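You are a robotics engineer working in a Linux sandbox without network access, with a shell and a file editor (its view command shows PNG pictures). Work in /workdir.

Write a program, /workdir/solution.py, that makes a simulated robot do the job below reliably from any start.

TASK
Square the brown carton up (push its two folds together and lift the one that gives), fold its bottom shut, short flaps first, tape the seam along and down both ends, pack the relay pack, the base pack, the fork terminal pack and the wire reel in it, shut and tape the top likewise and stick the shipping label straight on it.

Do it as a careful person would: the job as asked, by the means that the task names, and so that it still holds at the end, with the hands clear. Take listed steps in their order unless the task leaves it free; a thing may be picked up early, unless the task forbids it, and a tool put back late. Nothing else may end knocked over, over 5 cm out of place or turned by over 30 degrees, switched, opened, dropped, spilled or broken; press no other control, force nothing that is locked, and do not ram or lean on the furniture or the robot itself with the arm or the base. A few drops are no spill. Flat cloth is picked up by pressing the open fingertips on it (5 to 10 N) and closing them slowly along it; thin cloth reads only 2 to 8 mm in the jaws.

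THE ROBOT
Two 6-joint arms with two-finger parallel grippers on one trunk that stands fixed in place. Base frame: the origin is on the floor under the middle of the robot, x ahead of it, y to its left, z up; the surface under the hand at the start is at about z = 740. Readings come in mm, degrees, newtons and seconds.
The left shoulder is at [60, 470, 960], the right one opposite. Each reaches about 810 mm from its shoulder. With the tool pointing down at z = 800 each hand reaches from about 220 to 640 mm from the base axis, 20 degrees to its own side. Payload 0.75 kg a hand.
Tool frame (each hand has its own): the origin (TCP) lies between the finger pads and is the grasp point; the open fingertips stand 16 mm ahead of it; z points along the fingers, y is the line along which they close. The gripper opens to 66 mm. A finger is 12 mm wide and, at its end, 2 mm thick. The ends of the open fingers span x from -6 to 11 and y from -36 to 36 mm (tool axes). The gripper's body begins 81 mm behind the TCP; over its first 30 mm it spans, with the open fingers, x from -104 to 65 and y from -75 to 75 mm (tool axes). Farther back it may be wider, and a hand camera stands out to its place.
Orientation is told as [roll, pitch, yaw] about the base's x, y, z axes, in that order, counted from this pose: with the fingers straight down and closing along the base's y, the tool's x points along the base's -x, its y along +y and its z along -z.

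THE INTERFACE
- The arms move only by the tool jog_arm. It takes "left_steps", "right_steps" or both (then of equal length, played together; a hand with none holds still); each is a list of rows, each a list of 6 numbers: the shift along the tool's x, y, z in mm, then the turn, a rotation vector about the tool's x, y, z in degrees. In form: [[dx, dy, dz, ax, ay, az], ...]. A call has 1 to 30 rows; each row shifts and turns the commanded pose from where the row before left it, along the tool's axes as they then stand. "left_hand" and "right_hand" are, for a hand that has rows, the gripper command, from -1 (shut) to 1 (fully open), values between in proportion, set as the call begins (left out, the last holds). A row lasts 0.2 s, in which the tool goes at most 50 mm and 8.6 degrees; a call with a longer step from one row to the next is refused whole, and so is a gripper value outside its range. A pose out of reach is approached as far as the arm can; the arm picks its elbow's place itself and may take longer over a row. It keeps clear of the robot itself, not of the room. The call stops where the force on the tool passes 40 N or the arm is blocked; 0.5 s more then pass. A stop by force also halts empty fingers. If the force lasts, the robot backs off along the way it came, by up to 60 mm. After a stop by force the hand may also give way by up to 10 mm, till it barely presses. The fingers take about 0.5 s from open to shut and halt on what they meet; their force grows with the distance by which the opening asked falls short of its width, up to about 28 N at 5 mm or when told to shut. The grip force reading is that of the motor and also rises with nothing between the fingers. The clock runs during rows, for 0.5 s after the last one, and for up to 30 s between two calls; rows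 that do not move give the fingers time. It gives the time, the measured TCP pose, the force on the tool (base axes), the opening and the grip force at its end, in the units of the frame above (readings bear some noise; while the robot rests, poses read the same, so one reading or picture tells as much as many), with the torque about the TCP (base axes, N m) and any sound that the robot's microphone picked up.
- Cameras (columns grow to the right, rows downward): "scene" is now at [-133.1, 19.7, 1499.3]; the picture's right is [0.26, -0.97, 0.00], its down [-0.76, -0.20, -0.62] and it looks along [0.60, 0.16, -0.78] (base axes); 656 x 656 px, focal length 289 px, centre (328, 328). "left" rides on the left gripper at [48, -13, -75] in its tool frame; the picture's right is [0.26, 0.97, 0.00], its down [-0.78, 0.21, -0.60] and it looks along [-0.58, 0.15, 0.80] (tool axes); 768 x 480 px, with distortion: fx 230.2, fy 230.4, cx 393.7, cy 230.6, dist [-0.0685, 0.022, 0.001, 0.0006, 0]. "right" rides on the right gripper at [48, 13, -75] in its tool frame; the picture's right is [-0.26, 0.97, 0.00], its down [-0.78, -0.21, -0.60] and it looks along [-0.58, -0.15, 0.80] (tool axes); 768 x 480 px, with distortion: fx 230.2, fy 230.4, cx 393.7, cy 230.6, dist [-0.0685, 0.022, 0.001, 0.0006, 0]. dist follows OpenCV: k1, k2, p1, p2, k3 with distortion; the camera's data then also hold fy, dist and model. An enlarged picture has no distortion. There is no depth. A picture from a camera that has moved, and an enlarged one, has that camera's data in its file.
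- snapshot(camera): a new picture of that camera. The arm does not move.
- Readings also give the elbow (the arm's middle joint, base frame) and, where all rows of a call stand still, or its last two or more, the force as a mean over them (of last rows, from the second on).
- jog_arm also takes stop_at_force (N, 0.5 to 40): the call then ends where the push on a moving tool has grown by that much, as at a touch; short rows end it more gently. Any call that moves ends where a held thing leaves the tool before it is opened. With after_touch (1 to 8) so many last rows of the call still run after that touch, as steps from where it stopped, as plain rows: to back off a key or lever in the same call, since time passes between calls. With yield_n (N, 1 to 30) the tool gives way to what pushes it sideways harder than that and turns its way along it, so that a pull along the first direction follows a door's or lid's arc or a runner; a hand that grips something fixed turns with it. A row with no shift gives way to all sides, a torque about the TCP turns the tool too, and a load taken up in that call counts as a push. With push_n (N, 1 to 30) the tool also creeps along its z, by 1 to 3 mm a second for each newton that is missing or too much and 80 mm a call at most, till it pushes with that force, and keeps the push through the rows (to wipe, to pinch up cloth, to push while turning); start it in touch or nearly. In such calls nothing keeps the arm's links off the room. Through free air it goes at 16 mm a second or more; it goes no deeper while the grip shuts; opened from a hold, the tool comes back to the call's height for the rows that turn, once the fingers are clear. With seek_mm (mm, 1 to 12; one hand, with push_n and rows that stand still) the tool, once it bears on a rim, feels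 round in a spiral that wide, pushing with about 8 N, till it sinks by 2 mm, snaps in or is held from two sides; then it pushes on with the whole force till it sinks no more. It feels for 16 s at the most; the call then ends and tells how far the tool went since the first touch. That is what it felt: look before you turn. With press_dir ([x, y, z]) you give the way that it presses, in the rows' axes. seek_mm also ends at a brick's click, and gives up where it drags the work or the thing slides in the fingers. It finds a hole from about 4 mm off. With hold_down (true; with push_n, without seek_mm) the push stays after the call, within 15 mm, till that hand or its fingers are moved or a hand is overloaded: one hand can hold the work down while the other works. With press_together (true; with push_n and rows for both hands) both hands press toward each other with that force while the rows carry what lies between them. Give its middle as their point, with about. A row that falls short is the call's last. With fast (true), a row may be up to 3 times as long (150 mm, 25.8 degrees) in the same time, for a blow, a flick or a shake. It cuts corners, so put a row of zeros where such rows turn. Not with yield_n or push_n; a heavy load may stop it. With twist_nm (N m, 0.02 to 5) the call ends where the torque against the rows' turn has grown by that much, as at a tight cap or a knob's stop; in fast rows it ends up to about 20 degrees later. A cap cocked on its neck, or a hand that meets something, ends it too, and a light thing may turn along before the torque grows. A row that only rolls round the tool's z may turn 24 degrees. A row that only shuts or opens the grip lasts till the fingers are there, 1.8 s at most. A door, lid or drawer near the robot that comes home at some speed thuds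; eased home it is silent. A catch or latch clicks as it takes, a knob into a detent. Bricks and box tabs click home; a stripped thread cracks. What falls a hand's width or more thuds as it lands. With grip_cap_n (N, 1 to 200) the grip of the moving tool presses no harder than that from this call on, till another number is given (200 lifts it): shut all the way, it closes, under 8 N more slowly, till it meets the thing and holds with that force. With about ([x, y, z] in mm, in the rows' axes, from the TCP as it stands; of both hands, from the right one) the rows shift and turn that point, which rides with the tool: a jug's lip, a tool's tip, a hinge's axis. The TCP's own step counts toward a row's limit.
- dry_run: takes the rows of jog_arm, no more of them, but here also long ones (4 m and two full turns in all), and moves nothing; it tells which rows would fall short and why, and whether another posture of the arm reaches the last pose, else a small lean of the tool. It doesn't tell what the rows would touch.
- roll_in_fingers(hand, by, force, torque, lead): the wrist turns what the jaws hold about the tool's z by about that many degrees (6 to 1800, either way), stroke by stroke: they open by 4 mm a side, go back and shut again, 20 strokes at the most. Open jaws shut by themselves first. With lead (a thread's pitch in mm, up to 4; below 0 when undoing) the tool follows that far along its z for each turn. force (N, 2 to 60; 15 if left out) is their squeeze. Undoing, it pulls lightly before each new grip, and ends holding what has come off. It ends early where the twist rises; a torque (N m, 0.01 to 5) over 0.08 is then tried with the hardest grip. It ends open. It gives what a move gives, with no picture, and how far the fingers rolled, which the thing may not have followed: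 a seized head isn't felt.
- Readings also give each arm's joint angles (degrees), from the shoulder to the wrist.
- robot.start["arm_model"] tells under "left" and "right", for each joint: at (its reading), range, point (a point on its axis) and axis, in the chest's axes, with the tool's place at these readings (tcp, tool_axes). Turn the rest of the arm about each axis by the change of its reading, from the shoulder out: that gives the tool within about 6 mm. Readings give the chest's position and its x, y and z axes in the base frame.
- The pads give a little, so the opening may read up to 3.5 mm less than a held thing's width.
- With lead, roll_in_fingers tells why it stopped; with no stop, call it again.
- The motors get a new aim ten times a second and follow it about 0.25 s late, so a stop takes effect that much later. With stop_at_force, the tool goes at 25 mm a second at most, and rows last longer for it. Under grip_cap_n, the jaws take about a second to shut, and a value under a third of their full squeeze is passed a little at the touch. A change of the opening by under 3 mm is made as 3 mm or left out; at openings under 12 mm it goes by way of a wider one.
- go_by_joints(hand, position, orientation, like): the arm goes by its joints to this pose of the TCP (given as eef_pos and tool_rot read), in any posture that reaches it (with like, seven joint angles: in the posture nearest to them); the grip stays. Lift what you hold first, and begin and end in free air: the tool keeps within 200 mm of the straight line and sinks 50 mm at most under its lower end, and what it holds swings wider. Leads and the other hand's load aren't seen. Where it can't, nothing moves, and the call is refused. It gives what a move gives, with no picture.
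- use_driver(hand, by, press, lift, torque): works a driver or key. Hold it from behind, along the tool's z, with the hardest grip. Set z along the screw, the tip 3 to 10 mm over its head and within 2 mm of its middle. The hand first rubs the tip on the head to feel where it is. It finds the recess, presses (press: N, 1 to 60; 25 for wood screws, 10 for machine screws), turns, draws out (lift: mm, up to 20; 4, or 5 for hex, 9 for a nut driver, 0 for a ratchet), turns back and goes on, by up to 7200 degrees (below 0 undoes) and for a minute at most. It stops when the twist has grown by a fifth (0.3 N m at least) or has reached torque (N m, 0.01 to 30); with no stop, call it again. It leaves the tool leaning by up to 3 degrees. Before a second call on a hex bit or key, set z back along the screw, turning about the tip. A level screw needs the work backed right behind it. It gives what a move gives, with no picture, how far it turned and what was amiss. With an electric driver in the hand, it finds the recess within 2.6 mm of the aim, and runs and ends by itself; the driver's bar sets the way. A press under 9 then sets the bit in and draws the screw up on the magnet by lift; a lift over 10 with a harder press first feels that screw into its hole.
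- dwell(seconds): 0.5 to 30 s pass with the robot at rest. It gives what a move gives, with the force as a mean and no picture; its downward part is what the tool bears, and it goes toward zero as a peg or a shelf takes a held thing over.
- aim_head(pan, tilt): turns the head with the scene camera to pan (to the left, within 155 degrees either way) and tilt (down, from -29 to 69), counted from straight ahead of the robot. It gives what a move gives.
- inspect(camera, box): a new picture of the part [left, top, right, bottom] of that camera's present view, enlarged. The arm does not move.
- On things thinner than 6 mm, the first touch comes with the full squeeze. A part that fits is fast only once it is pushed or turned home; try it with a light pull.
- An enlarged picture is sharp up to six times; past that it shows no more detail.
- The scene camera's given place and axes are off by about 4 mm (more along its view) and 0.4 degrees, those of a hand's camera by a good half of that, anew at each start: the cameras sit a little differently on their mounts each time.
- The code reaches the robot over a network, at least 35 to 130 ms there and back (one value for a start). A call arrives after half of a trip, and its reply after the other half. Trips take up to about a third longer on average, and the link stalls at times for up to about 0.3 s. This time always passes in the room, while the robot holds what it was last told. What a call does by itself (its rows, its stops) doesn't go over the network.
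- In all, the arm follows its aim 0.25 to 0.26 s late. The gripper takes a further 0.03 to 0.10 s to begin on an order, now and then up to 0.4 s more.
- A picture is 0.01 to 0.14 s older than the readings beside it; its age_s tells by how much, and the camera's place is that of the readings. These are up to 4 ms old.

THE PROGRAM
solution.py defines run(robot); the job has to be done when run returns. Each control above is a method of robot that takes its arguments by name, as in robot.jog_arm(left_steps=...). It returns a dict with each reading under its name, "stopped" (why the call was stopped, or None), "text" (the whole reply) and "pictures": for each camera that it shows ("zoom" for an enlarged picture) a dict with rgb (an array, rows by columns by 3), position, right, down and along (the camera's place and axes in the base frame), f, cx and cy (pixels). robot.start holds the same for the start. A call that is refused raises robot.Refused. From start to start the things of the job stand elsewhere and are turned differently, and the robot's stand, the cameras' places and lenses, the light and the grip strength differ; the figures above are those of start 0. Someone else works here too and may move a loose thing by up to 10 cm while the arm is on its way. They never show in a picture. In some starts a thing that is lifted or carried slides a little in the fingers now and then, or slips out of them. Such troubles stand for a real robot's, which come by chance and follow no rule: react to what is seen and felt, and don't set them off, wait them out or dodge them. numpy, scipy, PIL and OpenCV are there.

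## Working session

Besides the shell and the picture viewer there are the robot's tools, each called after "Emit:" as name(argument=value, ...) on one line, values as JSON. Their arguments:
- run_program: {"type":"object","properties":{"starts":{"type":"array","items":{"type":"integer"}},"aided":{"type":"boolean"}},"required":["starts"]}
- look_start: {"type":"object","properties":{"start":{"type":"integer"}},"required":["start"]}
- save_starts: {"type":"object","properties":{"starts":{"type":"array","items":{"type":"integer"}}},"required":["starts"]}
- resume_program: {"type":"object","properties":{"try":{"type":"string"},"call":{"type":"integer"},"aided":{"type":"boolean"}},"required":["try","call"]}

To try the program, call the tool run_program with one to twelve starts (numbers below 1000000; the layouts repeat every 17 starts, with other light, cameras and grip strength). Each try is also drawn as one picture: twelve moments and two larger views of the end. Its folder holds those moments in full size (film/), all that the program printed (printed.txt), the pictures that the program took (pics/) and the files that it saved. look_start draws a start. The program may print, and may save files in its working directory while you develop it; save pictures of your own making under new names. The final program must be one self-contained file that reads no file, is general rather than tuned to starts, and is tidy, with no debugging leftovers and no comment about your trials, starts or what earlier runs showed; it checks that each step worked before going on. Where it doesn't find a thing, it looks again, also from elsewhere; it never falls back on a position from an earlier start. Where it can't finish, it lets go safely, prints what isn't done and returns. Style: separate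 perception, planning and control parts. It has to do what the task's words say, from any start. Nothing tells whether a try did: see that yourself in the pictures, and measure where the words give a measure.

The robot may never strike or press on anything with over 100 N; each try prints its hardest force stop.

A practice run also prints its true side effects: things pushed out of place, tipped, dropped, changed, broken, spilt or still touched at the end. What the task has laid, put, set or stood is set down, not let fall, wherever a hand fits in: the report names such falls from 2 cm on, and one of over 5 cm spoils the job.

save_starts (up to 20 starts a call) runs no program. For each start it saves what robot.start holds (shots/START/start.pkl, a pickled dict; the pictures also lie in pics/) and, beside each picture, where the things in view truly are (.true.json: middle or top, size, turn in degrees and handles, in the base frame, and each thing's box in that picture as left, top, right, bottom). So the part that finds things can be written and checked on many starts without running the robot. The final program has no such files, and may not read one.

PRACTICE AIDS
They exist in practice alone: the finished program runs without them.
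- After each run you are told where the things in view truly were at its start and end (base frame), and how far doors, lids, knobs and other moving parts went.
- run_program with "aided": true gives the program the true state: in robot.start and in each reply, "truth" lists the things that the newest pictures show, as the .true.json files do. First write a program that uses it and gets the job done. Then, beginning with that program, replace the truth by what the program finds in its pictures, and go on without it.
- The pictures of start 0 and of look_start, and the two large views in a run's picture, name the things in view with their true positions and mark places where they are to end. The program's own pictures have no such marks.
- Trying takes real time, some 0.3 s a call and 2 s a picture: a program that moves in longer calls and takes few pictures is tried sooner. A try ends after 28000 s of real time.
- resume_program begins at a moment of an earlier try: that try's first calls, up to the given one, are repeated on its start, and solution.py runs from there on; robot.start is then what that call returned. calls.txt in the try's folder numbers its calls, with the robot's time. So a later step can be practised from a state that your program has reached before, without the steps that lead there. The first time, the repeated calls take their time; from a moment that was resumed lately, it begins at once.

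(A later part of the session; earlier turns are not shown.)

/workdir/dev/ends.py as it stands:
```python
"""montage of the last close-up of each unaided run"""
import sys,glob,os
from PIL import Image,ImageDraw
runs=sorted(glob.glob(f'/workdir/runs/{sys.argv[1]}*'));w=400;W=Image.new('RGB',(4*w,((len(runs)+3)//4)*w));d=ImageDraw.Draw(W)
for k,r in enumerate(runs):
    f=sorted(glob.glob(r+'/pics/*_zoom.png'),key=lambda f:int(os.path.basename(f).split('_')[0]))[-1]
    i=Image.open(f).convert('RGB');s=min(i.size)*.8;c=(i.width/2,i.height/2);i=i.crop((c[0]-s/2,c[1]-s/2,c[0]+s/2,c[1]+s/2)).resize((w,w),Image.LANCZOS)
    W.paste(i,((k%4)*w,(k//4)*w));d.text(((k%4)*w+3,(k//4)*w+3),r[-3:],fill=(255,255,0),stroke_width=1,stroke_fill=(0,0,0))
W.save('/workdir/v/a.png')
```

Emit:
run_program(starts=[299,300,301,302,303,304,305,306,307,308,309,310])

```text
start 299: the program ran to its end; ended at 1318 s after 570 calls; force stops 0; side effects: none; picture: runs/136_start299/film.png
truly, at the start (base frame, mm): brown carton middle [475.0, -16.0, 742.0], turned -96.0 degrees; relay pack middle [403.0, 147.0, 759.0], turned -83.0 degrees; brown carton inside top [430.0, -11.0, 818.0], turned -96.0 degrees; base pack middle [348.0, 294.0, 757.0], turned -166.0 degrees; fork terminal pack middle [436.0, 254.0, 755.0], turned -13.0 degrees; wire reel middle [490.0, 353.0, 758.0], turned 61.0 degrees; shipping label middle [575.0, 216.0, 815.0], turned -96.0 degrees; label feeder middle [601.0, 214.0, 777.0], turned -96.0 degrees; brown carton back bottom flap middle [371.0, -156.0, 751.0], turned to 0.0 degrees (shut 90.0, open 0.0); brown carton front bottom flap middle [386.0, -6.0, 742.0], turned to 0.0 degrees (shut 90.0, open 0.0); brown carton left bottom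 flap middle [394.0, 28.0, 748.0], turned to 0.0 degrees (shut 90.0, open 0.0); brown carton back wall middle [459.0, -165.0, 751.0], turned to 178.0 degrees (shut 90.0, open 0.0); brown carton left wall middle [479.0, 19.0, 748.0], turned to 2.0 degrees (shut 90.0, open 0.0); brown carton left top flap middle [563.0, 10.0, 748.0], turned to 0.0 degrees (shut 90.0, open 0.0); brown carton back top flap middle [547.0, -174.0, 751.0], turned to 0.0 degrees (shut 90.0, open 0.0); brown carton front top flap middle [563.0, -25.0, 742.0], turned to 0.0 degrees (shut 90.0, open 0.0)
truly, at the end (base frame, mm): brown carton middle [346.0, -131.0, 792.0], turned 159.0 degrees; relay pack middle [340.0, -62.0, 765.0], turned 162.0 degrees; base pack middle [405.0, -83.0, 765.0], turned 159.0 degrees; fork terminal pack middle [382.0, -38.0, 796.0], turned 159.0 degrees; wire reel middle [355.0, -99.0, 800.0], turned -48.0 degrees; shipping label middle [391.0, -36.0, 846.0], turned -110.0 degrees; red tape gun middle [471.0, -421.0, 769.0], turned 3.0 degrees
truly, parts that move: brown carton back bottom flap turns from 90 (shut) to 0 (open) degrees: 0 at the start, -1.4 to 90.4 on the way, 90 at the end; brown carton front bottom flap turns from 90 (shut) to 0 (open) degrees: 0 at the start, -1.3 to 90.9 on the way, 90 at the end; brown carton left bottom flap turns from 90 (shut) to 0 (open) degrees: 0 at the start, 0 to 152.7 on the way, 89.7 at the end; brown carton back wall turns from 90 (shut) to 0 (open) degrees: 178 at the start, 45 to 178 on the way, 90.4 at the end; brown carton left wall turns from 90 (shut) to 0 (open) degrees: 2 at the start, 2 to 135 on the way, 89.6 at the end; brown carton left top flap turns from 90 (shut) to 0 (open) degrees: 0 at the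 start, 0 to 138.7 on the way, 90 at the end; brown carton back top flap turns from 90 (shut) to 0 (open) degrees: 0 at the start, -72.9 to 89.5 on the way, 89.5 at the end; brown carton front top flap turns from 90 (shut) to 0 (open) degrees: 0 at the start, -73.9 to 90.4 on the way, 90.3 at the end

start 300: the program ran to its end; ended at 1383 s after 611 calls; force stops 0; side effects: none; picture: runs/136_start300/film.png
truly, at the start (base frame, mm): brown carton middle [383.0, -163.0, 742.0], turned -88.0 degrees; relay pack middle [385.0, 180.0, 759.0], turned -170.0 degrees; brown carton inside top [338.0, -165.0, 818.0], turned -88.0 degrees; base pack middle [305.0, 193.0, 757.0], turned -1.0 degrees; fork terminal pack middle [342.0, 51.0, 755.0], turned -112.0 degrees; wire reel middle [492.0, 17.0, 758.0], turned 99.0 degrees; shipping label middle [509.0, 136.0, 815.0], turned -75.0 degrees; brown carton left bottom flap middle [297.0, -131.0, 748.0], turned to 0.0 degrees (shut 90.0, open 0.0); brown carton front bottom flap middle [294.0, -166.0, 742.0], turned to 0.0 degrees (shut 90.0, open 0.0); brown carton left wall middle [382.0, -128.0, 748.0], turned to 2.0 degrees (shut 90.0, open 0.0); label feeder middle [534.0, 143.0, 777.0], turned -75.0 degrees; brown carton back bottom flap middle [298.0, -316.0, 751.0], turned to 0.0 degrees (shut 90.0, open 0.0); brown carton left top flap middle [467.0, -126.0, 748.0], turned to 0.0 degrees (shut 90.0, open 0.0); brown carton back wall middle [387.0, -313.0, 751.0], turned to 178.0 degrees (shut 90.0, open 0.0); brown carton front top flap middle [472.0, -161.0, 742.0], turned to 0.0 degrees (shut 90.0, open 0.0); brown carton back top flap middle [476.0, -311.0, 751.0], turned to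 0.0 degrees (shut 90.0, open 0.0)
truly, at the end (base frame, mm): brown carton middle [303.0, -136.0, 792.0], turned 161.0 degrees; relay pack middle [303.0, -54.0, 765.0], turned 162.0 degrees; base pack middle [371.0, -80.0, 764.0], turned 162.0 degrees; wire reel middle [318.0, -97.0, 801.0], turned -10.0 degrees; shipping label middle [340.0, -31.0, 845.0], turned -109.0 degrees; red tape gun middle [515.0, -608.0, 769.0], turned 13.0 degrees
truly, parts that move: brown carton left bottom flap turns from 90 (shut) to 0 (open) degrees: 0 at the start, 0 to 150.9 on the way, 89.7 at the end; brown carton front bottom flap turns from 90 (shut) to 0 (open) degrees: 0 at the start, -1.2 to 90.7 on the way, 90 at the end; brown carton left wall turns from 90 (shut) to 0 (open) degrees: 2 at the start, 2 to 135 on the way, 89.5 at the end; brown carton back bottom flap turns from 90 (shut) to 0 (open) degrees: 0 at the start, -1.4 to 90.2 on the way, 90 at the end; brown carton left top flap turns from 90 (shut) to 0 (open) degrees: 0 at the start, -1.5 to 139.1 on the way, 91.4 at the end; brown carton back wall turns from 90 (shut) to 0 (open) degrees: 178 at the start, 45 to 178 on the way, 90.5 at the end; brown carton front top flap turns from 90 (shut) to 0 (open) degrees: 0 at the start, -73.8 to 90.6 on the way, 90.4 at the end; brown carton back top flap turns from 90 (shut) to 0 (open) degrees: 0 at the start, -73.3 to 90 on the way, 89.9 at the end

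start 301: the program ran to its end; ended at 1368 s after 626 calls; force stops 0; side effects: none; picture: runs/136_start301/film.png
truly, at the start (base frame, mm): brown carton middle [362.0, -249.0, 742.0], turned -81.0 degrees; relay pack middle [332.0, -56.0, 759.0], turned -85.0 degrees; brown carton inside top [318.0, -256.0, 818.0], turned -81.0 degrees; base pack middle [356.0, 39.0, 757.0], turned -93.0 degrees; fork terminal pack middle [455.0, -35.0, 755.0], turned -87.0 degrees; wire reel middle [327.0, 144.0, 758.0], turned 130.0 degrees; shipping label middle [527.0, 74.0, 815.0], turned -89.0 degrees; brown carton back bottom flap middle [296.0, -411.0, 751.0], turned to 0.0 degrees (shut 90.0, open 0.0); brown carton back wall middle [384.0, -397.0, 751.0], turned to 178.0 degrees (shut 90.0, open 0.0); brown carton front bottom flap middle [274.0, -263.0, 742.0], turned to 0.0 degrees (shut 90.0, open 0.0); brown carton left bottom flap middle [273.0, -227.0, 748.0], turned to 0.0 degrees (shut 90.0, open 0.0); brown carton left wall middle [357.0, -215.0, 748.0], turned to 2.0 degrees (shut 90.0, open 0.0); brown carton back top flap middle [472.0, -384.0, 751.0], turned to 0.0 degrees (shut 90.0, open 0.0); brown carton front top flap middle [450.0, -236.0, 742.0], turned to 0.0 degrees (shut 90.0, open 0.0); brown carton left top flap middle [440.0, -202.0, 748.0], turned to 0.0 degrees (shut 90.0, open 0.0); label feeder middle [553.0, 74.0, 777.0], turned -89.0 degrees
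truly, at the end (base frame, mm): brown carton middle [310.0, -127.0, 792.0], turned 161.0 degrees; relay pack middle [308.0, -48.0, 765.0], turned -17.0 degrees; base pack middle [376.0, -78.0, 764.0], turned 161.0 degrees; fork terminal pack middle [348.0, -33.0, 797.0], turned -20.0 degrees; wire reel middle [328.0, -91.0, 800.0], turned 21.0 degrees; shipping label middle [345.0, -31.0, 845.0], turned -110.0 degrees; red tape gun middle [447.0, -629.0, 769.0], turned -8.0 degrees
truly, parts that move: brown carton back bottom flap turns from 90 (shut) to 0 (open) degrees: 0 at the start, -1.4 to 90 on the way, 90 at the end; brown carton back wall turns from 90 (shut) to 0 (open) degrees: 178 at the start, 45 to 178 on the way, 89.3 at the end; brown carton front bottom flap turns from 90 (shut) to 0 (open) degrees: 0 at the start, -6.9 to 90.9 on the way, 90 at the end; brown carton left bottom flap turns from 90 (shut) to 0 (open) degrees: 0 at the start, 0 to 154.9 on the way, 89.7 at the end; brown carton left wall turns from 90 (shut) to 0 (open) degrees: 2 at the start, 2 to 135 on the way, 90.7 at the end; brown carton back top flap turns from 90 (shut) to 0 (open) degrees: 0 at the start, -73 to 89.9 on the way, 89.9 at the end; brown carton front top flap turns from 90 (shut) to 0 (open) degrees: 0 at the start, -73 to 90.6 on the way, 90.4 at the end; brown carton left top flap turns from 90 (shut) to 0 (open) degrees: 0 at the start, 0 to 138.8 on the way, 91.3 at the end

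start 302: the program ran to its end; ended at 1353 s after 609 calls; force stops 0; side effects: none; picture: runs/136_start302/film.png
truly, at the start (base frame, mm): brown carton middle [450.0, -175.0, 742.0], turned -90.0 degrees; relay pack middle [451.0, 211.0, 759.0], turned 49.0 degrees; brown carton inside top [405.0, -175.0, 818.0], turned -90.0 degrees; base pack middle [374.0, 5.0, 757.0], turned 25.0 degrees; fork terminal pack middle [553.0, 175.0, 755.0], turned 1.0 degrees; wire reel middle [481.0, 38.0, 758.0], turned 31.0 degrees; shipping label middle [580.0, 60.0, 815.0], turned -90.0 degrees; brown carton left bottom flap middle [365.0, -140.0, 748.0], turned to 0.0 degrees (shut 90.0, open 0.0); brown carton front bottom flap middle [361.0, -175.0, 742.0], turned to 0.0 degrees (shut 90.0, open 0.0); brown carton left wall middle [450.0, -140.0, 748.0], turned to 2.0 degrees (shut 90.0, open 0.0); brown carton back bottom flap middle [361.0, -325.0, 751.0], turned to 0.0 degrees (shut 90.0, open 0.0); label feeder middle [606.0, 60.0, 777.0], turned -90.0 degrees; brown carton back wall middle [450.0, -325.0, 751.0], turned to 178.0 degrees (shut 90.0, open 0.0); brown carton left top flap middle [535.0, -140.0, 748.0], turned to 0.0 degrees (shut 90.0, open 0.0); brown carton front top flap middle [539.0, -175.0, 742.0], turned to 0.0 degrees (shut 90.0, open 0.0); brown carton back top flap middle [539.0, -325.0, 751.0], turned to 0.0 degrees (shut 90.0, open 0.0)
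truly, at the end (base frame, mm): brown carton middle [346.0, -130.0, 792.0], turned 161.0 degrees; relay pack middle [345.0, -53.0, 765.0], turned -14.0 degrees; base pack middle [411.0, -78.0, 764.0], turned -15.0 degrees; fork terminal pack middle [383.0, -32.0, 797.0], turned -19.0 degrees; wire reel middle [360.0, -94.0, 800.0], turned -78.0 degrees; shipping label middle [383.0, -28.0, 845.0], turned -109.0 degrees; red tape gun middle [479.0, -566.0, 769.0], turned 10.0 degrees
truly, parts that move: brown carton left bottom flap turns from 90 (shut) to 0 (open) degrees: 0 at the start, 0 to 153 on the way, 89.7 at the end; brown carton front bottom flap turns from 90 (shut) to 0 (open) degrees: 0 at the start, -1.2 to 90.7 on the way, 90 at the end; brown carton left wall turns from 90 (shut) to 0 (open) degrees: 2 at the start, 2 to 135 on the way, 90.1 at the end; brown carton back bottom flap turns from 90 (shut) to 0 (open) degrees: 0 at the start, -1.2 to 90 on the way, 90 at the end; brown carton back wall turns from 90 (shut) to 0 (open) degrees: 178 at the start, 45 to 178 on the way, 89.9 at the end; brown carton left top flap turns from 90 (shut) to 0 (open) degrees: 0 at the start, -1.5 to 139 on the way, 91.6 at the end; brown carton front top flap turns from 90 (shut) to 0 (open) degrees: 0 at the start, -72.4 to 90.6 on the way, 90.4 at the end; brown carton back top flap turns from 90 (shut) to 0 (open) degrees: 0 at the start, -72.2 to 89.9 on the way, 89.8 at the end

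start 303: the program ran to its end; ended at 1361 s after 619 calls; force stops 0; side effects: none; picture: runs/136_start303/film.png
truly, at the start (base frame, mm): relay pack middle [309.0, -97.0, 759.0], turned 89.0 degrees; brown carton inside top [322.0, -311.0, 818.0], turned -64.0 degrees; base pack middle [318.0, 149.0, 757.0], turned 12.0 degrees; fork terminal pack middle [416.0, -7.0, 755.0], turned 121.0 degrees; wire reel middle [526.0, 81.0, 758.0], turned -66.0 degrees; shipping label middle [573.0, -49.0, 815.0], turned -95.0 degrees; brown carton back wall middle [428.0, -426.0, 751.0], turned to 178.0 degrees (shut 90.0, open 0.0); brown carton back bottom flap middle [348.0, -465.0, 751.0], turned to 0.0 degrees (shut 90.0, open 0.0); brown carton front bottom flap middle [282.0, -330.0, 742.0], turned to 0.0 degrees (shut 90.0, open 0.0); brown carton back top flap middle [508.0, -387.0, 751.0], turned to 0.0 degrees (shut 90.0, open 0.0); brown carton left wall middle [347.0, -260.0, 748.0], turned to 2.0 degrees (shut 90.0, open 0.0); brown carton left bottom flap middle [271.0, -297.0, 748.0], turned to 0.0 degrees (shut 90.0, open 0.0); brown carton front top flap middle [442.0, -252.0, 742.0], turned to 0.0 degrees (shut 90.0, open 0.0); brown carton left top flap middle [423.0, -223.0, 748.0], turned to 0.0 degrees (shut 90.0, open 0.0); red tape gun middle [460.0, -703.0, 769.0], turned 31.0 degrees; carton leaflet middle [749.0, -446.0, 873.0], turned -93.0 degrees
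truly, at the end (base frame, mm): brown carton middle [304.0, -148.0, 792.0], turned 161.0 degrees; base pack middle [371.0, -96.0, 764.0], turned -16.0 degrees; fork terminal pack middle [343.0, -53.0, 797.0], turned -19.0 degrees; wire reel middle [319.0, -113.0, 801.0], turned -172.0 degrees; shipping label middle [340.0, -49.0, 845.0], turned -109.0 degrees; red tape gun middle [458.0, -722.0, 769.0], turned 26.0 degrees
truly, parts that move: brown carton back wall turns from 90 (shut) to 0 (open) degrees: 178 at the start, 45 to 178 on the way, 90.5 at the end; brown carton back bottom flap turns from 90 (shut) to 0 (open) degrees: 0 at the start, -0.8 to 90.4 on the way, 90 at the end; brown carton front bottom flap turns from 90 (shut) to 0 (open) degrees: 0 at the start, -0.2 to 90.8 on the way, 90 at the end; brown carton back top flap turns from 90 (shut) to 0 (open) degrees: 0 at the start, -72.5 to 90.3 on the way, 90.3 at the end; brown carton left wall turns from 90 (shut) to 0 (open) degrees: 2 at the start, 2 to 135 on the way, 89.5 at the end; brown carton left bottom flap turns from 90 (shut) to 0 (open) degrees: 0 at the start, 0 to 155.2 on the way, 89.7 at the end; brown carton front top flap turns from 90 (shut) to 0 (open) degrees: 0 at the start, -72.3 to 90.6 on the way, 90.5 at the end; brown carton left top flap turns from 90 (shut) to 0 (open) degrees: 0 at the start, -1.4 to 138.9 on the way, 92 at the end

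start 304: the program ran to its end; ended at 1328 s after 584 calls; force stops 0; side effects: none; picture: runs/136_start304/film.png
truly, at the start (base frame, mm): brown carton middle [400.0, -175.0, 742.0], turned -90.0 degrees; relay pack middle [312.0, 54.0, 759.0], turned 12.0 degrees; brown carton inside top [355.0, -175.0, 818.0], turned -90.0 degrees; base pack middle [346.0, 180.0, 757.0], turned -156.0 degrees; fork terminal pack middle [425.0, 30.0, 755.0], turned -93.0 degrees; wire reel middle [434.0, 217.0, 758.0], turned -106.0 degrees; shipping label middle [530.0, 60.0, 815.0], turned -90.0 degrees; brown carton left wall middle [400.0, -140.0, 748.0], turned to 2.0 degrees (shut 90.0, open 0.0); brown carton left bottom flap middle [315.0, -140.0, 748.0], turned to 0.0 degrees (shut 90.0, open 0.0); brown carton front bottom flap middle [311.0, -175.0, 742.0], turned to 0.0 degrees (shut 90.0, open 0.0); brown carton left top flap middle [485.0, -140.0, 748.0], turned to 0.0 degrees (shut 90.0, open 0.0); brown carton front top flap middle [489.0, -175.0, 742.0], turned to 0.0 degrees (shut 90.0, open 0.0); brown carton back wall middle [400.0, -325.0, 751.0], turned to 178.0 degrees (shut 90.0, open 0.0); brown carton back bottom flap middle [311.0, -325.0, 751.0], turned to 0.0 degrees (shut 90.0, open 0.0); brown carton back top flap middle [489.0, -325.0, 751.0], turned to 0.0 degrees (shut 90.0, open 0.0); label feeder middle [556.0, 60.0, 777.0], turned -90.0 degrees
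truly, at the end (base frame, mm): brown carton middle [300.0, -128.0, 792.0], turned 160.0 degrees; base pack middle [362.0, -78.0, 765.0], turned 161.0 degrees; fork terminal pack middle [334.0, -32.0, 796.0], turned 160.0 degrees; wire reel middle [309.0, -92.0, 800.0], turned 148.0 degrees; shipping label middle [340.0, -26.0, 845.0], turned -108.0 degrees; red tape gun middle [420.0, -569.0, 769.0], turned 10.0 degrees
truly, parts that move: brown carton left wall turns from 90 (shut) to 0 (open) degrees: 2 at the start, 2 to 135 on the way, 89.3 at the end; brown carton left bottom flap turns from 90 (shut) to 0 (open) degrees: 0 at the start, 0 to 153.8 on the way, 89.7 at the end; brown carton front bottom flap turns from 90 (shut) to 0 (open) degrees: 0 at the start, -1.4 to 90.8 on the way, 90 at the end; brown carton left top flap turns from 90 (shut) to 0 (open) degrees: 0 at the start, 0 to 139 on the way, 91.3 at the end; brown carton front top flap turns from 90 (shut) to 0 (open) degrees: 0 at the start, -72.7 to 90.6 on the way, 90.4 at the end; brown carton back wall turns from 90 (shut) to 0 (open) degrees: 178 at the start, 45 to 178 on the way, 90.7 at the end; brown carton back bottom flap turns from 90 (shut) to 0 (open) degrees: 0 at the start, -1.4 to 90 on the way, 90 at the end; brown carton back top flap turns from 90 (shut) to 0 (open) degrees: 0 at the start, -72.5 to 90.1 on the way, 90.1 at the end

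start 305: the program ran to its end; ended at 1327 s after 577 calls; force stops 0; side effects: none; picture: runs/136_start305/film.png
truly, at the start (base frame, mm): brown carton middle [352.0, -179.0, 742.0], turned -93.0 degrees; relay pack middle [304.0, 82.0, 759.0], turned -95.0 degrees; brown carton inside top [308.0, -177.0, 818.0], turned -93.0 degrees; base pack middle [403.0, 233.0, 757.0], turned 103.0 degrees; fork terminal pack middle [414.0, 15.0, 755.0], turned 156.0 degrees; wire reel middle [525.0, 138.0, 758.0], turned -33.0 degrees; shipping label middle [514.0, 19.0, 815.0], turned -89.0 degrees; brown carton left wall middle [354.0, -144.0, 748.0], turned to 2.0 degrees (shut 90.0, open 0.0); label feeder middle [540.0, 19.0, 777.0], turned -89.0 degrees; brown carton left top flap middle [439.0, -148.0, 748.0], turned to 0.0 degrees (shut 90.0, open 0.0); brown carton front top flap middle [441.0, -184.0, 742.0], turned to 0.0 degrees (shut 90.0, open 0.0); brown carton left bottom flap middle [269.0, -140.0, 748.0], turned to 0.0 degrees (shut 90.0, open 0.0); brown carton front bottom flap middle [264.0, -175.0, 742.0], turned to 0.0 degrees (shut 90.0, open 0.0); brown carton back wall middle [345.0, -329.0, 751.0], turned to 178.0 degrees (shut 90.0, open 0.0); brown carton back top flap middle [434.0, -333.0, 751.0], turned to 0.0 degrees (shut 90.0, open 0.0); brown carton back bottom flap middle [256.0, -324.0, 751.0], turned to 0.0 degrees (shut 90.0, open 0.0)
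truly, at the end (base frame, mm): brown carton middle [301.0, -151.0, 792.0], turned 156.0 degrees; base pack middle [366.0, -105.0, 765.0], turned -25.0 degrees; wire reel middle [310.0, -118.0, 800.0], turned 153.0 degrees; shipping label middle [343.0, -58.0, 845.0], turned -115.0 degrees; red tape gun middle [416.0, -541.0, 769.0], turned 17.0 degrees
truly, parts that move: brown carton left wall turns from 90 (shut) to 0 (open) degrees: 2 at the start, 2 to 135 on the way, 89.5 at the end; brown carton left top flap turns from 90 (shut) to 0 (open) degrees: 0 at the start, -0.1 to 138.7 on the way, 91.3 at the end; brown carton front top flap turns from 90 (shut) to 0 (open) degrees: 0 at the start, -72.4 to 90.6 on the way, 90.4 at the end; brown carton left bottom flap turns from 90 (shut) to 0 (open) degrees: 0 at the start, 0 to 152.7 on the way, 89.7 at the end; brown carton front bottom flap turns from 90 (shut) to 0 (open) degrees: 0 at the start, -0.1 to 90.8 on the way, 90 at the end; brown carton back wall turns from 90 (shut) to 0 (open) degrees: 178 at the start, 45 to 178 on the way, 90.5 at the end; brown carton back top flap turns from 90 (shut) to 0 (open) degrees: 0 at the start, -73.9 to 89.7 on the way, 89.6 at the end; brown carton back bottom flap turns from 90 (shut) to 0 (open) degrees: 0 at the start, -0.2 to 90 on the way, 90 at the end

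start 306: the program ran to its end; ended at 1248 s after 560 calls; force stops 0; side effects: none; picture: runs/136_start306/film.png
truly, at the start (base frame, mm): brown carton middle [361.0, -85.0, 742.0], turned -67.0 degrees; relay pack middle [320.0, 122.0, 759.0], turned -98.0 degrees; brown carton inside top [320.0, -102.0, 818.0], turned -67.0 degrees; base pack middle [352.0, 351.0, 757.0], turned 74.0 degrees; fork terminal pack middle [435.0, 147.0, 755.0], turned -51.0 degrees; wire reel middle [389.0, 238.0, 758.0], turned 102.0 degrees; shipping label middle [569.0, 158.0, 815.0], turned -100.0 degrees; brown carton left wall middle [348.0, -52.0, 748.0], turned to 2.0 degrees (shut 90.0, open 0.0); brown carton left bottom flap middle [269.0, -85.0, 748.0], turned to 0.0 degrees (shut 90.0, open 0.0); brown carton front bottom flap middle [279.0, -119.0, 742.0], turned to 0.0 degrees (shut 90.0, open 0.0); brown carton left top flap middle [426.0, -20.0, 748.0], turned to 0.0 degrees (shut 90.0, open 0.0); brown carton front top flap middle [443.0, -51.0, 742.0], turned to 0.0 degrees (shut 90.0, open 0.0); brown carton back wall middle [419.0, -223.0, 751.0], turned to 178.0 degrees (shut 90.0, open 0.0); brown carton back bottom flap middle [336.0, -257.0, 751.0], turned to 0.0 degrees (shut 90.0, open 0.0); brown carton back top flap middle [501.0, -189.0, 751.0], turned to 0.0 degrees (shut 90.0, open 0.0); label feeder middle [595.0, 153.0, 777.0], turned -100.0 degrees
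truly, at the end (base frame, mm): brown carton middle [300.0, -129.0, 792.0], turned 160.0 degrees; base pack middle [361.0, -79.0, 765.0], turned -19.0 degrees; fork terminal pack middle [335.0, -35.0, 796.0], turned 159.0 degrees; wire reel middle [308.0, -96.0, 800.0], turned -10.0 degrees; shipping label middle [337.0, -32.0, 845.0], turned -110.0 degrees; red tape gun middle [461.0, -497.0, 769.0], turned 9.0 degrees
truly, parts that move: brown carton left wall turns from 90 (shut) to 0 (open) degrees: 2 at the start, 2 to 135 on the way, 90.4 at the end; brown carton left bottom flap turns from 90 (shut) to 0 (open) degrees: 0 at the start, 0 to 154.8 on the way, 89.7 at the end; brown carton front bottom flap turns from 90 (shut) to 0 (open) degrees: 0 at the start, -0.1 to 90.9 on the way, 90 at the end; brown carton left top flap turns from 90 (shut) to 0 (open) degrees: 0 at the start, 0 to 138.8 on the way, 90.1 at the end; brown carton front top flap turns from 90 (shut) to 0 (open) degrees: 0 at the start, -72.3 to 90.5 on the way, 90.3 at the end; brown carton back wall turns from 90 (shut) to 0 (open) degrees: 178 at the start, 45 to 178 on the way, 89.6 at the end; brown carton back bottom flap turns from 90 (shut) to 0 (open) degrees: 0 at the start, -1.1 to 90 on the way, 90 at the end; brown carton back top flap turns from 90 (shut) to 0 (open) degrees: 0 at the start, -74.4 to 89.9 on the way, 89.9 at the end

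start 307: the program ran to its end; ended at 1343 s after 589 calls; force stops 0; side effects: none; picture: runs/136_start307/film.png
truly, at the start (base frame, mm): brown carton middle [414.0, -168.0, 742.0], turned -78.0 degrees; relay pack middle [311.0, 44.0, 759.0], turned -142.0 degrees; brown carton inside top [371.0, -177.0, 818.0], turned -78.0 degrees; base pack middle [291.0, 203.0, 757.0], turned -17.0 degrees; fork terminal pack middle [425.0, 63.0, 755.0], turned -165.0 degrees; wire reel middle [409.0, 227.0, 758.0], turned 12.0 degrees; shipping label middle [531.0, 107.0, 815.0], turned -103.0 degrees; brown carton back bottom flap middle [358.0, -333.0, 751.0], turned to 0.0 degrees (shut 90.0, open 0.0); brown carton back wall middle [445.0, -315.0, 751.0], turned to 178.0 degrees (shut 90.0, open 0.0); brown carton front bottom flap middle [327.0, -186.0, 742.0], turned to 0.0 degrees (shut 90.0, open 0.0); brown carton left bottom flap middle [324.0, -151.0, 748.0], turned to 0.0 degrees (shut 90.0, open 0.0); brown carton left wall middle [407.0, -134.0, 748.0], turned to 2.0 degrees (shut 90.0, open 0.0); brown carton back top flap middle [532.0, -297.0, 751.0], turned to 0.0 degrees (shut 90.0, open 0.0); brown carton front top flap middle [501.0, -150.0, 742.0], turned to 0.0 degrees (shut 90.0, open 0.0); brown carton left top flap middle [490.0, -117.0, 748.0], turned to 0.0 degrees (shut 90.0, open 0.0); label feeder middle [557.0, 102.0, 777.0], turned -103.0 degrees
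truly, at the end (base frame, mm): brown carton middle [309.0, -131.0, 792.0], turned 161.0 degrees; base pack middle [371.0, -77.0, 765.0], turned 164.0 degrees; fork terminal pack middle [343.0, -34.0, 797.0], turned 163.0 degrees; wire reel middle [320.0, -91.0, 800.0], turned -95.0 degrees; shipping label middle [346.0, -30.0, 845.0], turned -109.0 degrees; red tape gun middle [468.0, -506.0, 769.0], turned 12.0 degrees
truly, parts that move: brown carton back bottom flap turns from 90 (shut) to 0 (open) degrees: 0 at the start, 0 to 90 on the way, 90 at the end; brown carton back wall turns from 90 (shut) to 0 (open) degrees: 178 at the start, 45 to 178 on the way, 90.9 at the end; brown carton front bottom flap turns from 90 (shut) to 0 (open) degrees: 0 at the start, -0.1 to 90.4 on the way, 90 at the end; brown carton left bottom flap turns from 90 (shut) to 0 (open) degrees: 0 at the start, 0 to 153.8 on the way, 89.7 at the end; brown carton left wall turns from 90 (shut) to 0 (open) degrees: 2 at the start, 2 to 135 on the way, 89.1 at the end; brown carton back top flap turns from 90 (shut) to 0 (open) degrees: 0 at the start, -71.9 to 89.5 on the way, 89.4 at the end; brown carton front top flap turns from 90 (shut) to 0 (open) degrees: 0 at the start, -73.8 to 90.5 on the way, 90.3 at the end; brown carton left top flap turns from 90 (shut) to 0 (open) degrees: 0 at the start, 0 to 138.8 on the way, 90 at the end

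start 308: the program ran to its end; ended at 1345 s after 593 calls; force stops 0; side effects: none; picture: runs/136_start308/film.png
truly, at the start (base frame, mm): relay pack middle [348.0, -65.0, 759.0], turned -176.0 degrees; brown carton inside top [405.0, -225.0, 818.0], turned -90.0 degrees; base pack middle [324.0, 39.0, 757.0], turned 8.0 degrees; fork terminal pack middle [480.0, 166.0, 755.0], turned 121.0 degrees; wire reel middle [430.0, 78.0, 758.0], turned 77.0 degrees; shipping label middle [580.0, 10.0, 815.0], turned -90.0 degrees; brown carton back bottom flap middle [361.0, -375.0, 751.0], turned to 0.0 degrees (shut 90.0, open 0.0); brown carton front bottom flap middle [361.0, -225.0, 742.0], turned to 0.0 degrees (shut 90.0, open 0.0); brown carton back wall middle [450.0, -375.0, 751.0], turned to 178.0 degrees (shut 90.0, open 0.0); brown carton left bottom flap middle [365.0, -190.0, 748.0], turned to 0.0 degrees (shut 90.0, open 0.0); brown carton left wall middle [450.0, -190.0, 748.0], turned to 2.0 degrees (shut 90.0, open 0.0); brown carton back top flap middle [539.0, -375.0, 751.0], turned to 0.0 degrees (shut 90.0, open 0.0); brown carton front top flap middle [539.0, -225.0, 742.0], turned to 0.0 degrees (shut 90.0, open 0.0); brown carton left top flap middle [535.0, -190.0, 748.0], turned to 0.0 degrees (shut 90.0, open 0.0); label feeder middle [606.0, 10.0, 777.0], turned -90.0 degrees; red tape gun middle [479.0, -616.0, 769.0], turned 10.0 degrees
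truly, at the end (base frame, mm): brown carton middle [352.0, -136.0, 792.0], turned 162.0 degrees; fork terminal pack middle [382.0, -38.0, 796.0], turned -17.0 degrees; wire reel middle [359.0, -100.0, 800.0], turned -26.0 degrees; shipping label middle [384.0, -36.0, 845.0], turned -106.0 degrees; red tape gun middle [473.0, -619.0, 769.0], turned 10.0 degrees
truly, parts that move: brown carton back bottom flap turns from 90 (shut) to 0 (open) degrees: 0 at the start, -1.2 to 90 on the way, 90 at the end; brown carton front bottom flap turns from 90 (shut) to 0 (open) degrees: 0 at the start, -0.1 to 90.6 on the way, 90 at the end; brown carton back wall turns from 90 (shut) to 0 (open) degrees: 178 at the start, 45 to 178 on the way, 90.9 at the end; brown carton left bottom flap turns from 90 (shut) to 0 (open) degrees: 0 at the start, 0 to 156.1 on the way, 89.7 at the end; brown carton left wall turns from 90 (shut) to 0 (open) degrees: 2 at the start, 2 to 135 on the way, 89.1 at the end; brown carton back top flap turns from 90 (shut) to 0 (open) degrees: 0 at the start, -72.6 to 89.9 on the way, 89.9 at the end; brown carton front top flap turns from 90 (shut) to 0 (open) degrees: 0 at the start, -72.5 to 90.7 on the way, 90.4 at the end; brown carton left top flap turns from 90 (shut) to 0 (open) degrees: 0 at the start, 0 to 139 on the way, 91.7 at the end

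start 309: the program ran to its end; ended at 1326 s after 599 calls; force stops 0; side effects: none; picture: runs/136_start309/film.png
truly, at the start (base frame, mm): brown carton middle [380.0, -163.0, 742.0], turned -78.0 degrees; relay pack middle [371.0, 99.0, 759.0], turned 137.0 degrees; brown carton inside top [336.0, -173.0, 818.0], turned -78.0 degrees; base pack middle [404.0, 235.0, 757.0], turned -19.0 degrees; fork terminal pack middle [476.0, 25.0, 755.0], turned -6.0 degrees; wire reel middle [504.0, 302.0, 758.0], turned -151.0 degrees; shipping label middle [600.0, 140.0, 815.0], turned -70.0 degrees; brown carton left bottom flap middle [289.0, -147.0, 748.0], turned to 0.0 degrees (shut 90.0, open 0.0); brown carton left wall middle [373.0, -129.0, 748.0], turned to 2.0 degrees (shut 90.0, open 0.0); brown carton front bottom flap middle [293.0, -182.0, 742.0], turned to 0.0 degrees (shut 90.0, open 0.0); brown carton left top flap middle [456.0, -111.0, 748.0], turned to 0.0 degrees (shut 90.0, open 0.0); brown carton front top flap middle [467.0, -145.0, 742.0], turned to 0.0 degrees (shut 90.0, open 0.0); brown carton back bottom flap middle [324.0, -329.0, 751.0], turned to 0.0 degrees (shut 90.0, open 0.0); brown carton back wall middle [411.0, -310.0, 751.0], turned to 178.0 degrees (shut 90.0, open 0.0); brown carton back top flap middle [498.0, -292.0, 751.0], turned to 0.0 degrees (shut 90.0, open 0.0)
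truly, at the end (base frame, mm): brown carton middle [342.0, -134.0, 792.0], turned 160.0 degrees; relay pack middle [343.0, -56.0, 765.0], turned -19.0 degrees; base pack middle [407.0, -84.0, 765.0], turned 160.0 degrees; fork terminal pack middle [382.0, -31.0, 797.0], turned -21.0 degrees; wire reel middle [356.0, -98.0, 800.0], turned 97.0 degrees; shipping label middle [383.0, -32.0, 845.0], turned -109.0 degrees; red tape gun middle [540.0, -517.0, 769.0], turned -8.0 degrees
truly, parts that move: brown carton left bottom flap turns from 90 (shut) to 0 (open) degrees: 0 at the start, 0 to 153.8 on the way, 89.7 at the end; brown carton left wall turns from 90 (shut) to 0 (open) degrees: 2 at the start, 2 to 135 on the way, 91 at the end; brown carton front bottom flap turns from 90 (shut) to 0 (open) degrees: 0 at the start, -1.4 to 90.8 on the way, 90 at the end; brown carton left top flap turns from 90 (shut) to 0 (open) degrees: 0 at the start, -0.3 to 138.8 on the way, 90.6 at the end; brown carton front top flap turns from 90 (shut) to 0 (open) degrees: 0 at the start, -73.5 to 90.5 on the way, 90.4 at the end; brown carton back bottom flap turns from 90 (shut) to 0 (open) degrees: 0 at the start, -1.3 to 90.1 on the way, 90 at the end; brown carton back wall turns from 90 (shut) to 0 (open) degrees: 178 at the start, 45 to 178 on the way, 89 at the end; brown carton back top flap turns from 90 (shut) to 0 (open) degrees: 0 at the start, -72.1 to 89.7 on the way, 89.7 at the end

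start 310: the program ran to its end; ended at 1448 s after 632 calls; force stops 0; side effects: none; picture: runs/136_start310/film.png
truly, at the start (base frame, mm): brown carton middle [414.0, -238.0, 742.0], turned -99.0 degrees; relay pack middle [636.0, -118.0, 759.0], turned 175.0 degrees; brown carton inside top [370.0, -230.0, 818.0], turned -99.0 degrees; base pack middle [348.0, 24.0, 757.0], turned -43.0 degrees; fork terminal pack middle [461.0, -66.0, 755.0], turned -109.0 degrees; wire reel middle [461.0, 164.0, 758.0], turned -27.0 degrees; shipping label middle [587.0, 10.0, 815.0], turned -91.0 degrees; brown carton back top flap middle [477.0, -400.0, 751.0], turned to 0.0 degrees (shut 90.0, open 0.0); brown carton back wall middle [389.0, -386.0, 751.0], turned to 178.0 degrees (shut 90.0, open 0.0); brown carton front top flap middle [501.0, -252.0, 742.0], turned to 0.0 degrees (shut 90.0, open 0.0); brown carton left top flap middle [503.0, -217.0, 748.0], turned to 0.0 degrees (shut 90.0, open 0.0); brown carton left wall middle [419.0, -203.0, 748.0], turned to 2.0 degrees (shut 90.0, open 0.0); brown carton back bottom flap middle [301.0, -371.0, 751.0], turned to 0.0 degrees (shut 90.0, open 0.0); brown carton front bottom flap middle [326.0, -223.0, 742.0], turned to 0.0 degrees (shut 90.0, open 0.0); brown carton left bottom flap middle [336.0, -189.0, 748.0], turned to 0.0 degrees (shut 90.0, open 0.0); label feeder middle [613.0, 10.0, 777.0], turned -91.0 degrees
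truly, at the end (base frame, mm): brown carton middle [346.0, -133.0, 792.0], turned 160.0 degrees; relay pack middle [343.0, -59.0, 765.0], turned 160.0 degrees; fork terminal pack middle [387.0, -39.0, 797.0], turned -21.0 degrees; wire reel middle [360.0, -100.0, 801.0], turned -139.0 degrees; shipping label middle [385.0, -31.0, 845.0], turned -109.0 degrees
truly, parts that move: brown carton back top flap turns from 90 (shut) to 0 (open) degrees: 0 at the start, -73.5 to 90 on the way, 90 at the end; brown carton back wall turns from 90 (shut) to 0 (open) degrees: 178 at the start, 45 to 178 on the way, 90.2 at the end; brown carton front top flap turns from 90 (shut) to 0 (open) degrees: 0 at the start, -71.4 to 90.6 on the way, 90.4 at the end; brown carton left top flap turns from 90 (shut) to 0 (open) degrees: 0 at the start, -1 to 138.8 on the way, 91.6 at the end; brown carton left wall turns from 90 (shut) to 0 (open) degrees: 2 at the start, 2 to 135 on the way, 89.8 at the end; brown carton back bottom flap turns from 90 (shut) to 0 (open) degrees: 0 at the start, -0.2 to 90.2 on the way, 90 at the end; brown carton front bottom flap turns from 90 (shut) to 0 (open) degrees: 0 at the start, -0.1 to 91 on the way, 90 at the end; brown carton left bottom flap turns from 90 (shut) to 0 (open) degrees: 0 at the start, 0 to 153.8 on the way, 89.7 at the end
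```

```bash
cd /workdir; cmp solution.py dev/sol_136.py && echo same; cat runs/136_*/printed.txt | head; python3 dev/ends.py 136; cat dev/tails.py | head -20
```

```text
same
"""tails on the near end in the last close-up of aided runs: one char per 2 mm from the rim down"""
import sys,glob,pickle;sys.path.insert(0,'/workdir/dev')
from sol import *
from PIL import Image
for d in sorted(glob.glob(f'/workdir/runs/{sys.argv[1]}*')):
    try:
        ck=max(glob.glob(d+'/ck_*.pkl'),key=lambda f:int(f.split('_')[-1][:-4]));job=pickle.load(open(ck,'rb'))[0]
        f=sorted(glob.glob(d+'/v/*.pkl'))[-1];p,cam,cast,truth,_=pickle.load(open(f,'rb'))
    except Exception as e: print(d,e);continue
    v=View(dict(p,rgb=np.array(Image.open(f[:-3]+'png'))),cam,cast);c=job.carton
    if not c: continue
    def yel(ys,z):
        r,_,b=np.median(sample(v.rgb,v.pixels(place(c.rim,block((-113,),ys,(z,))))[None])[0],0);return math.log((r+3)/(b+3))
    print(d[-3:],''.join('#' if yel(range(-14,15),z)-yel(np.r_[-55:-36,36:55],z)>.2 else '.' for z in range(0,-104,-2)))
```

View /workdir/v/a.png

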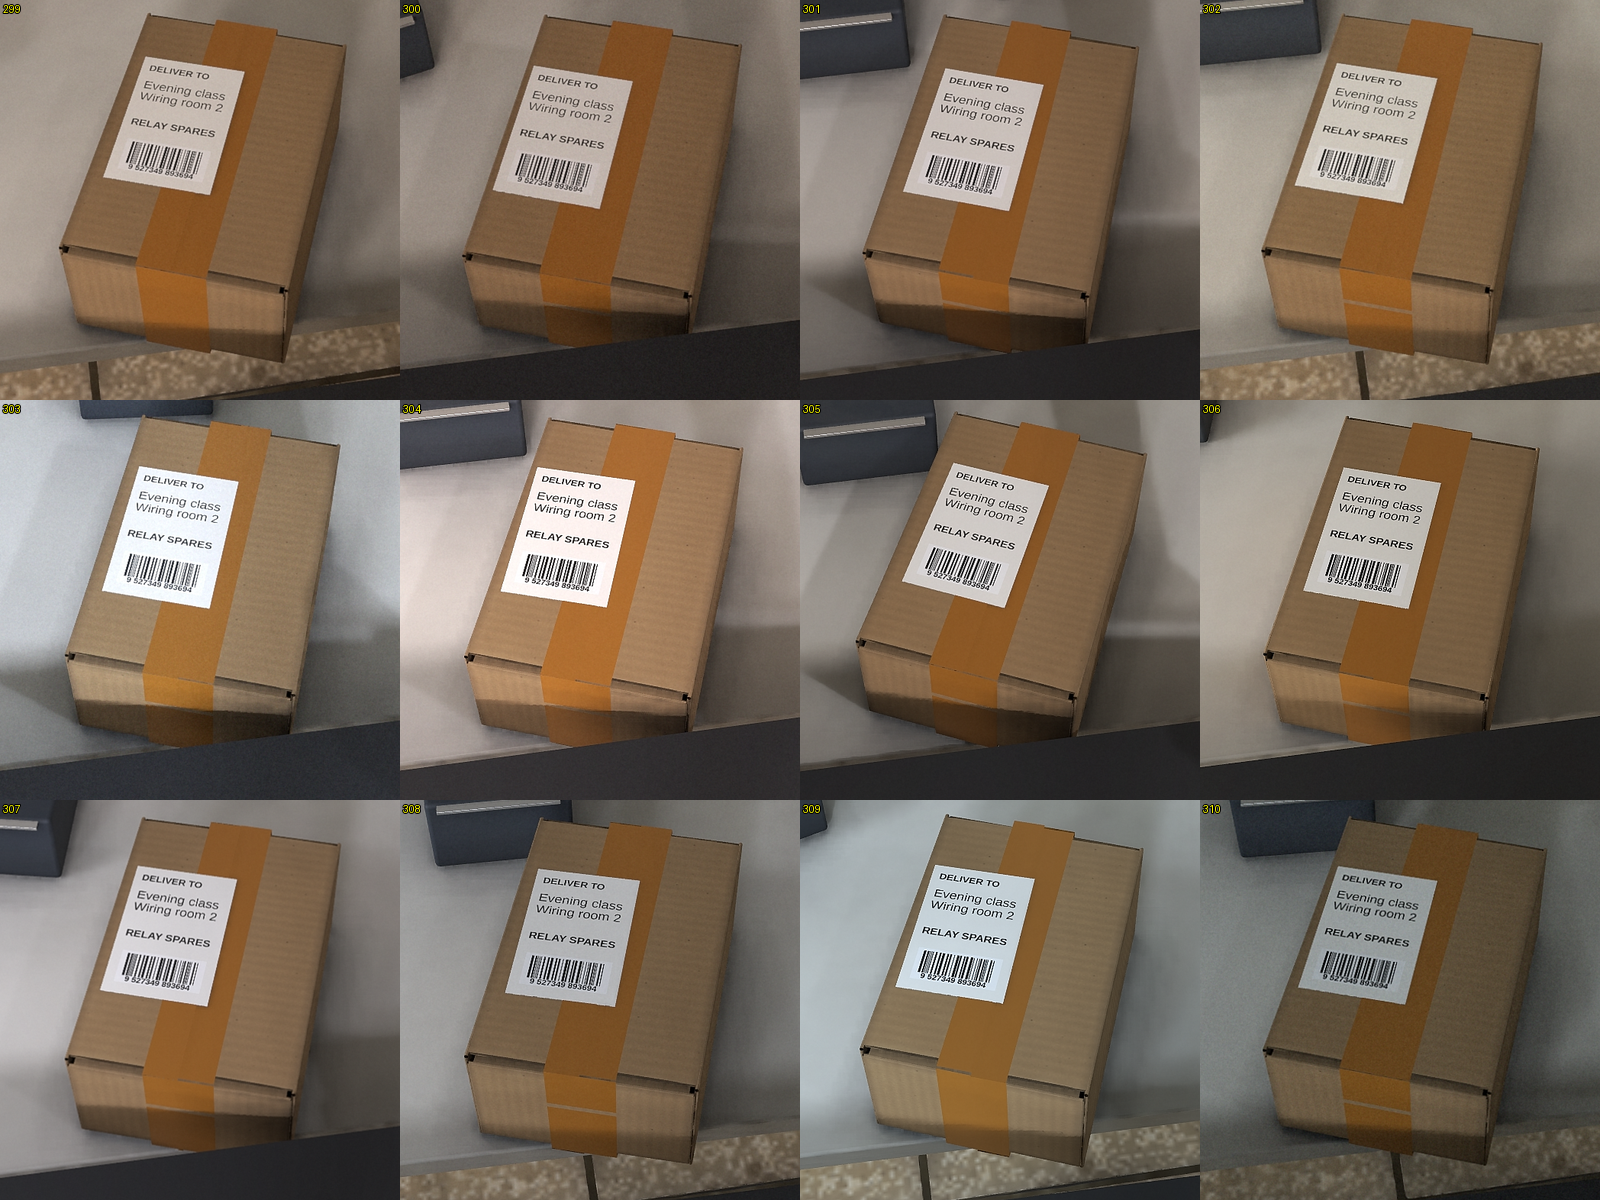

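```bash
cd /workdir && cmp solution.py dev/sol_136.py && echo same && python3 -m py_compile solution.py && echo compiles && wc -l solution.py && python3 dev/lint.py 2>&1 | tail -5; grep -nE "open\(|pickle|truth|imwrite|np\.load|np\.save" solution.py | head
```

```text
same
compiles
2469 solution.py
2470 lines
```

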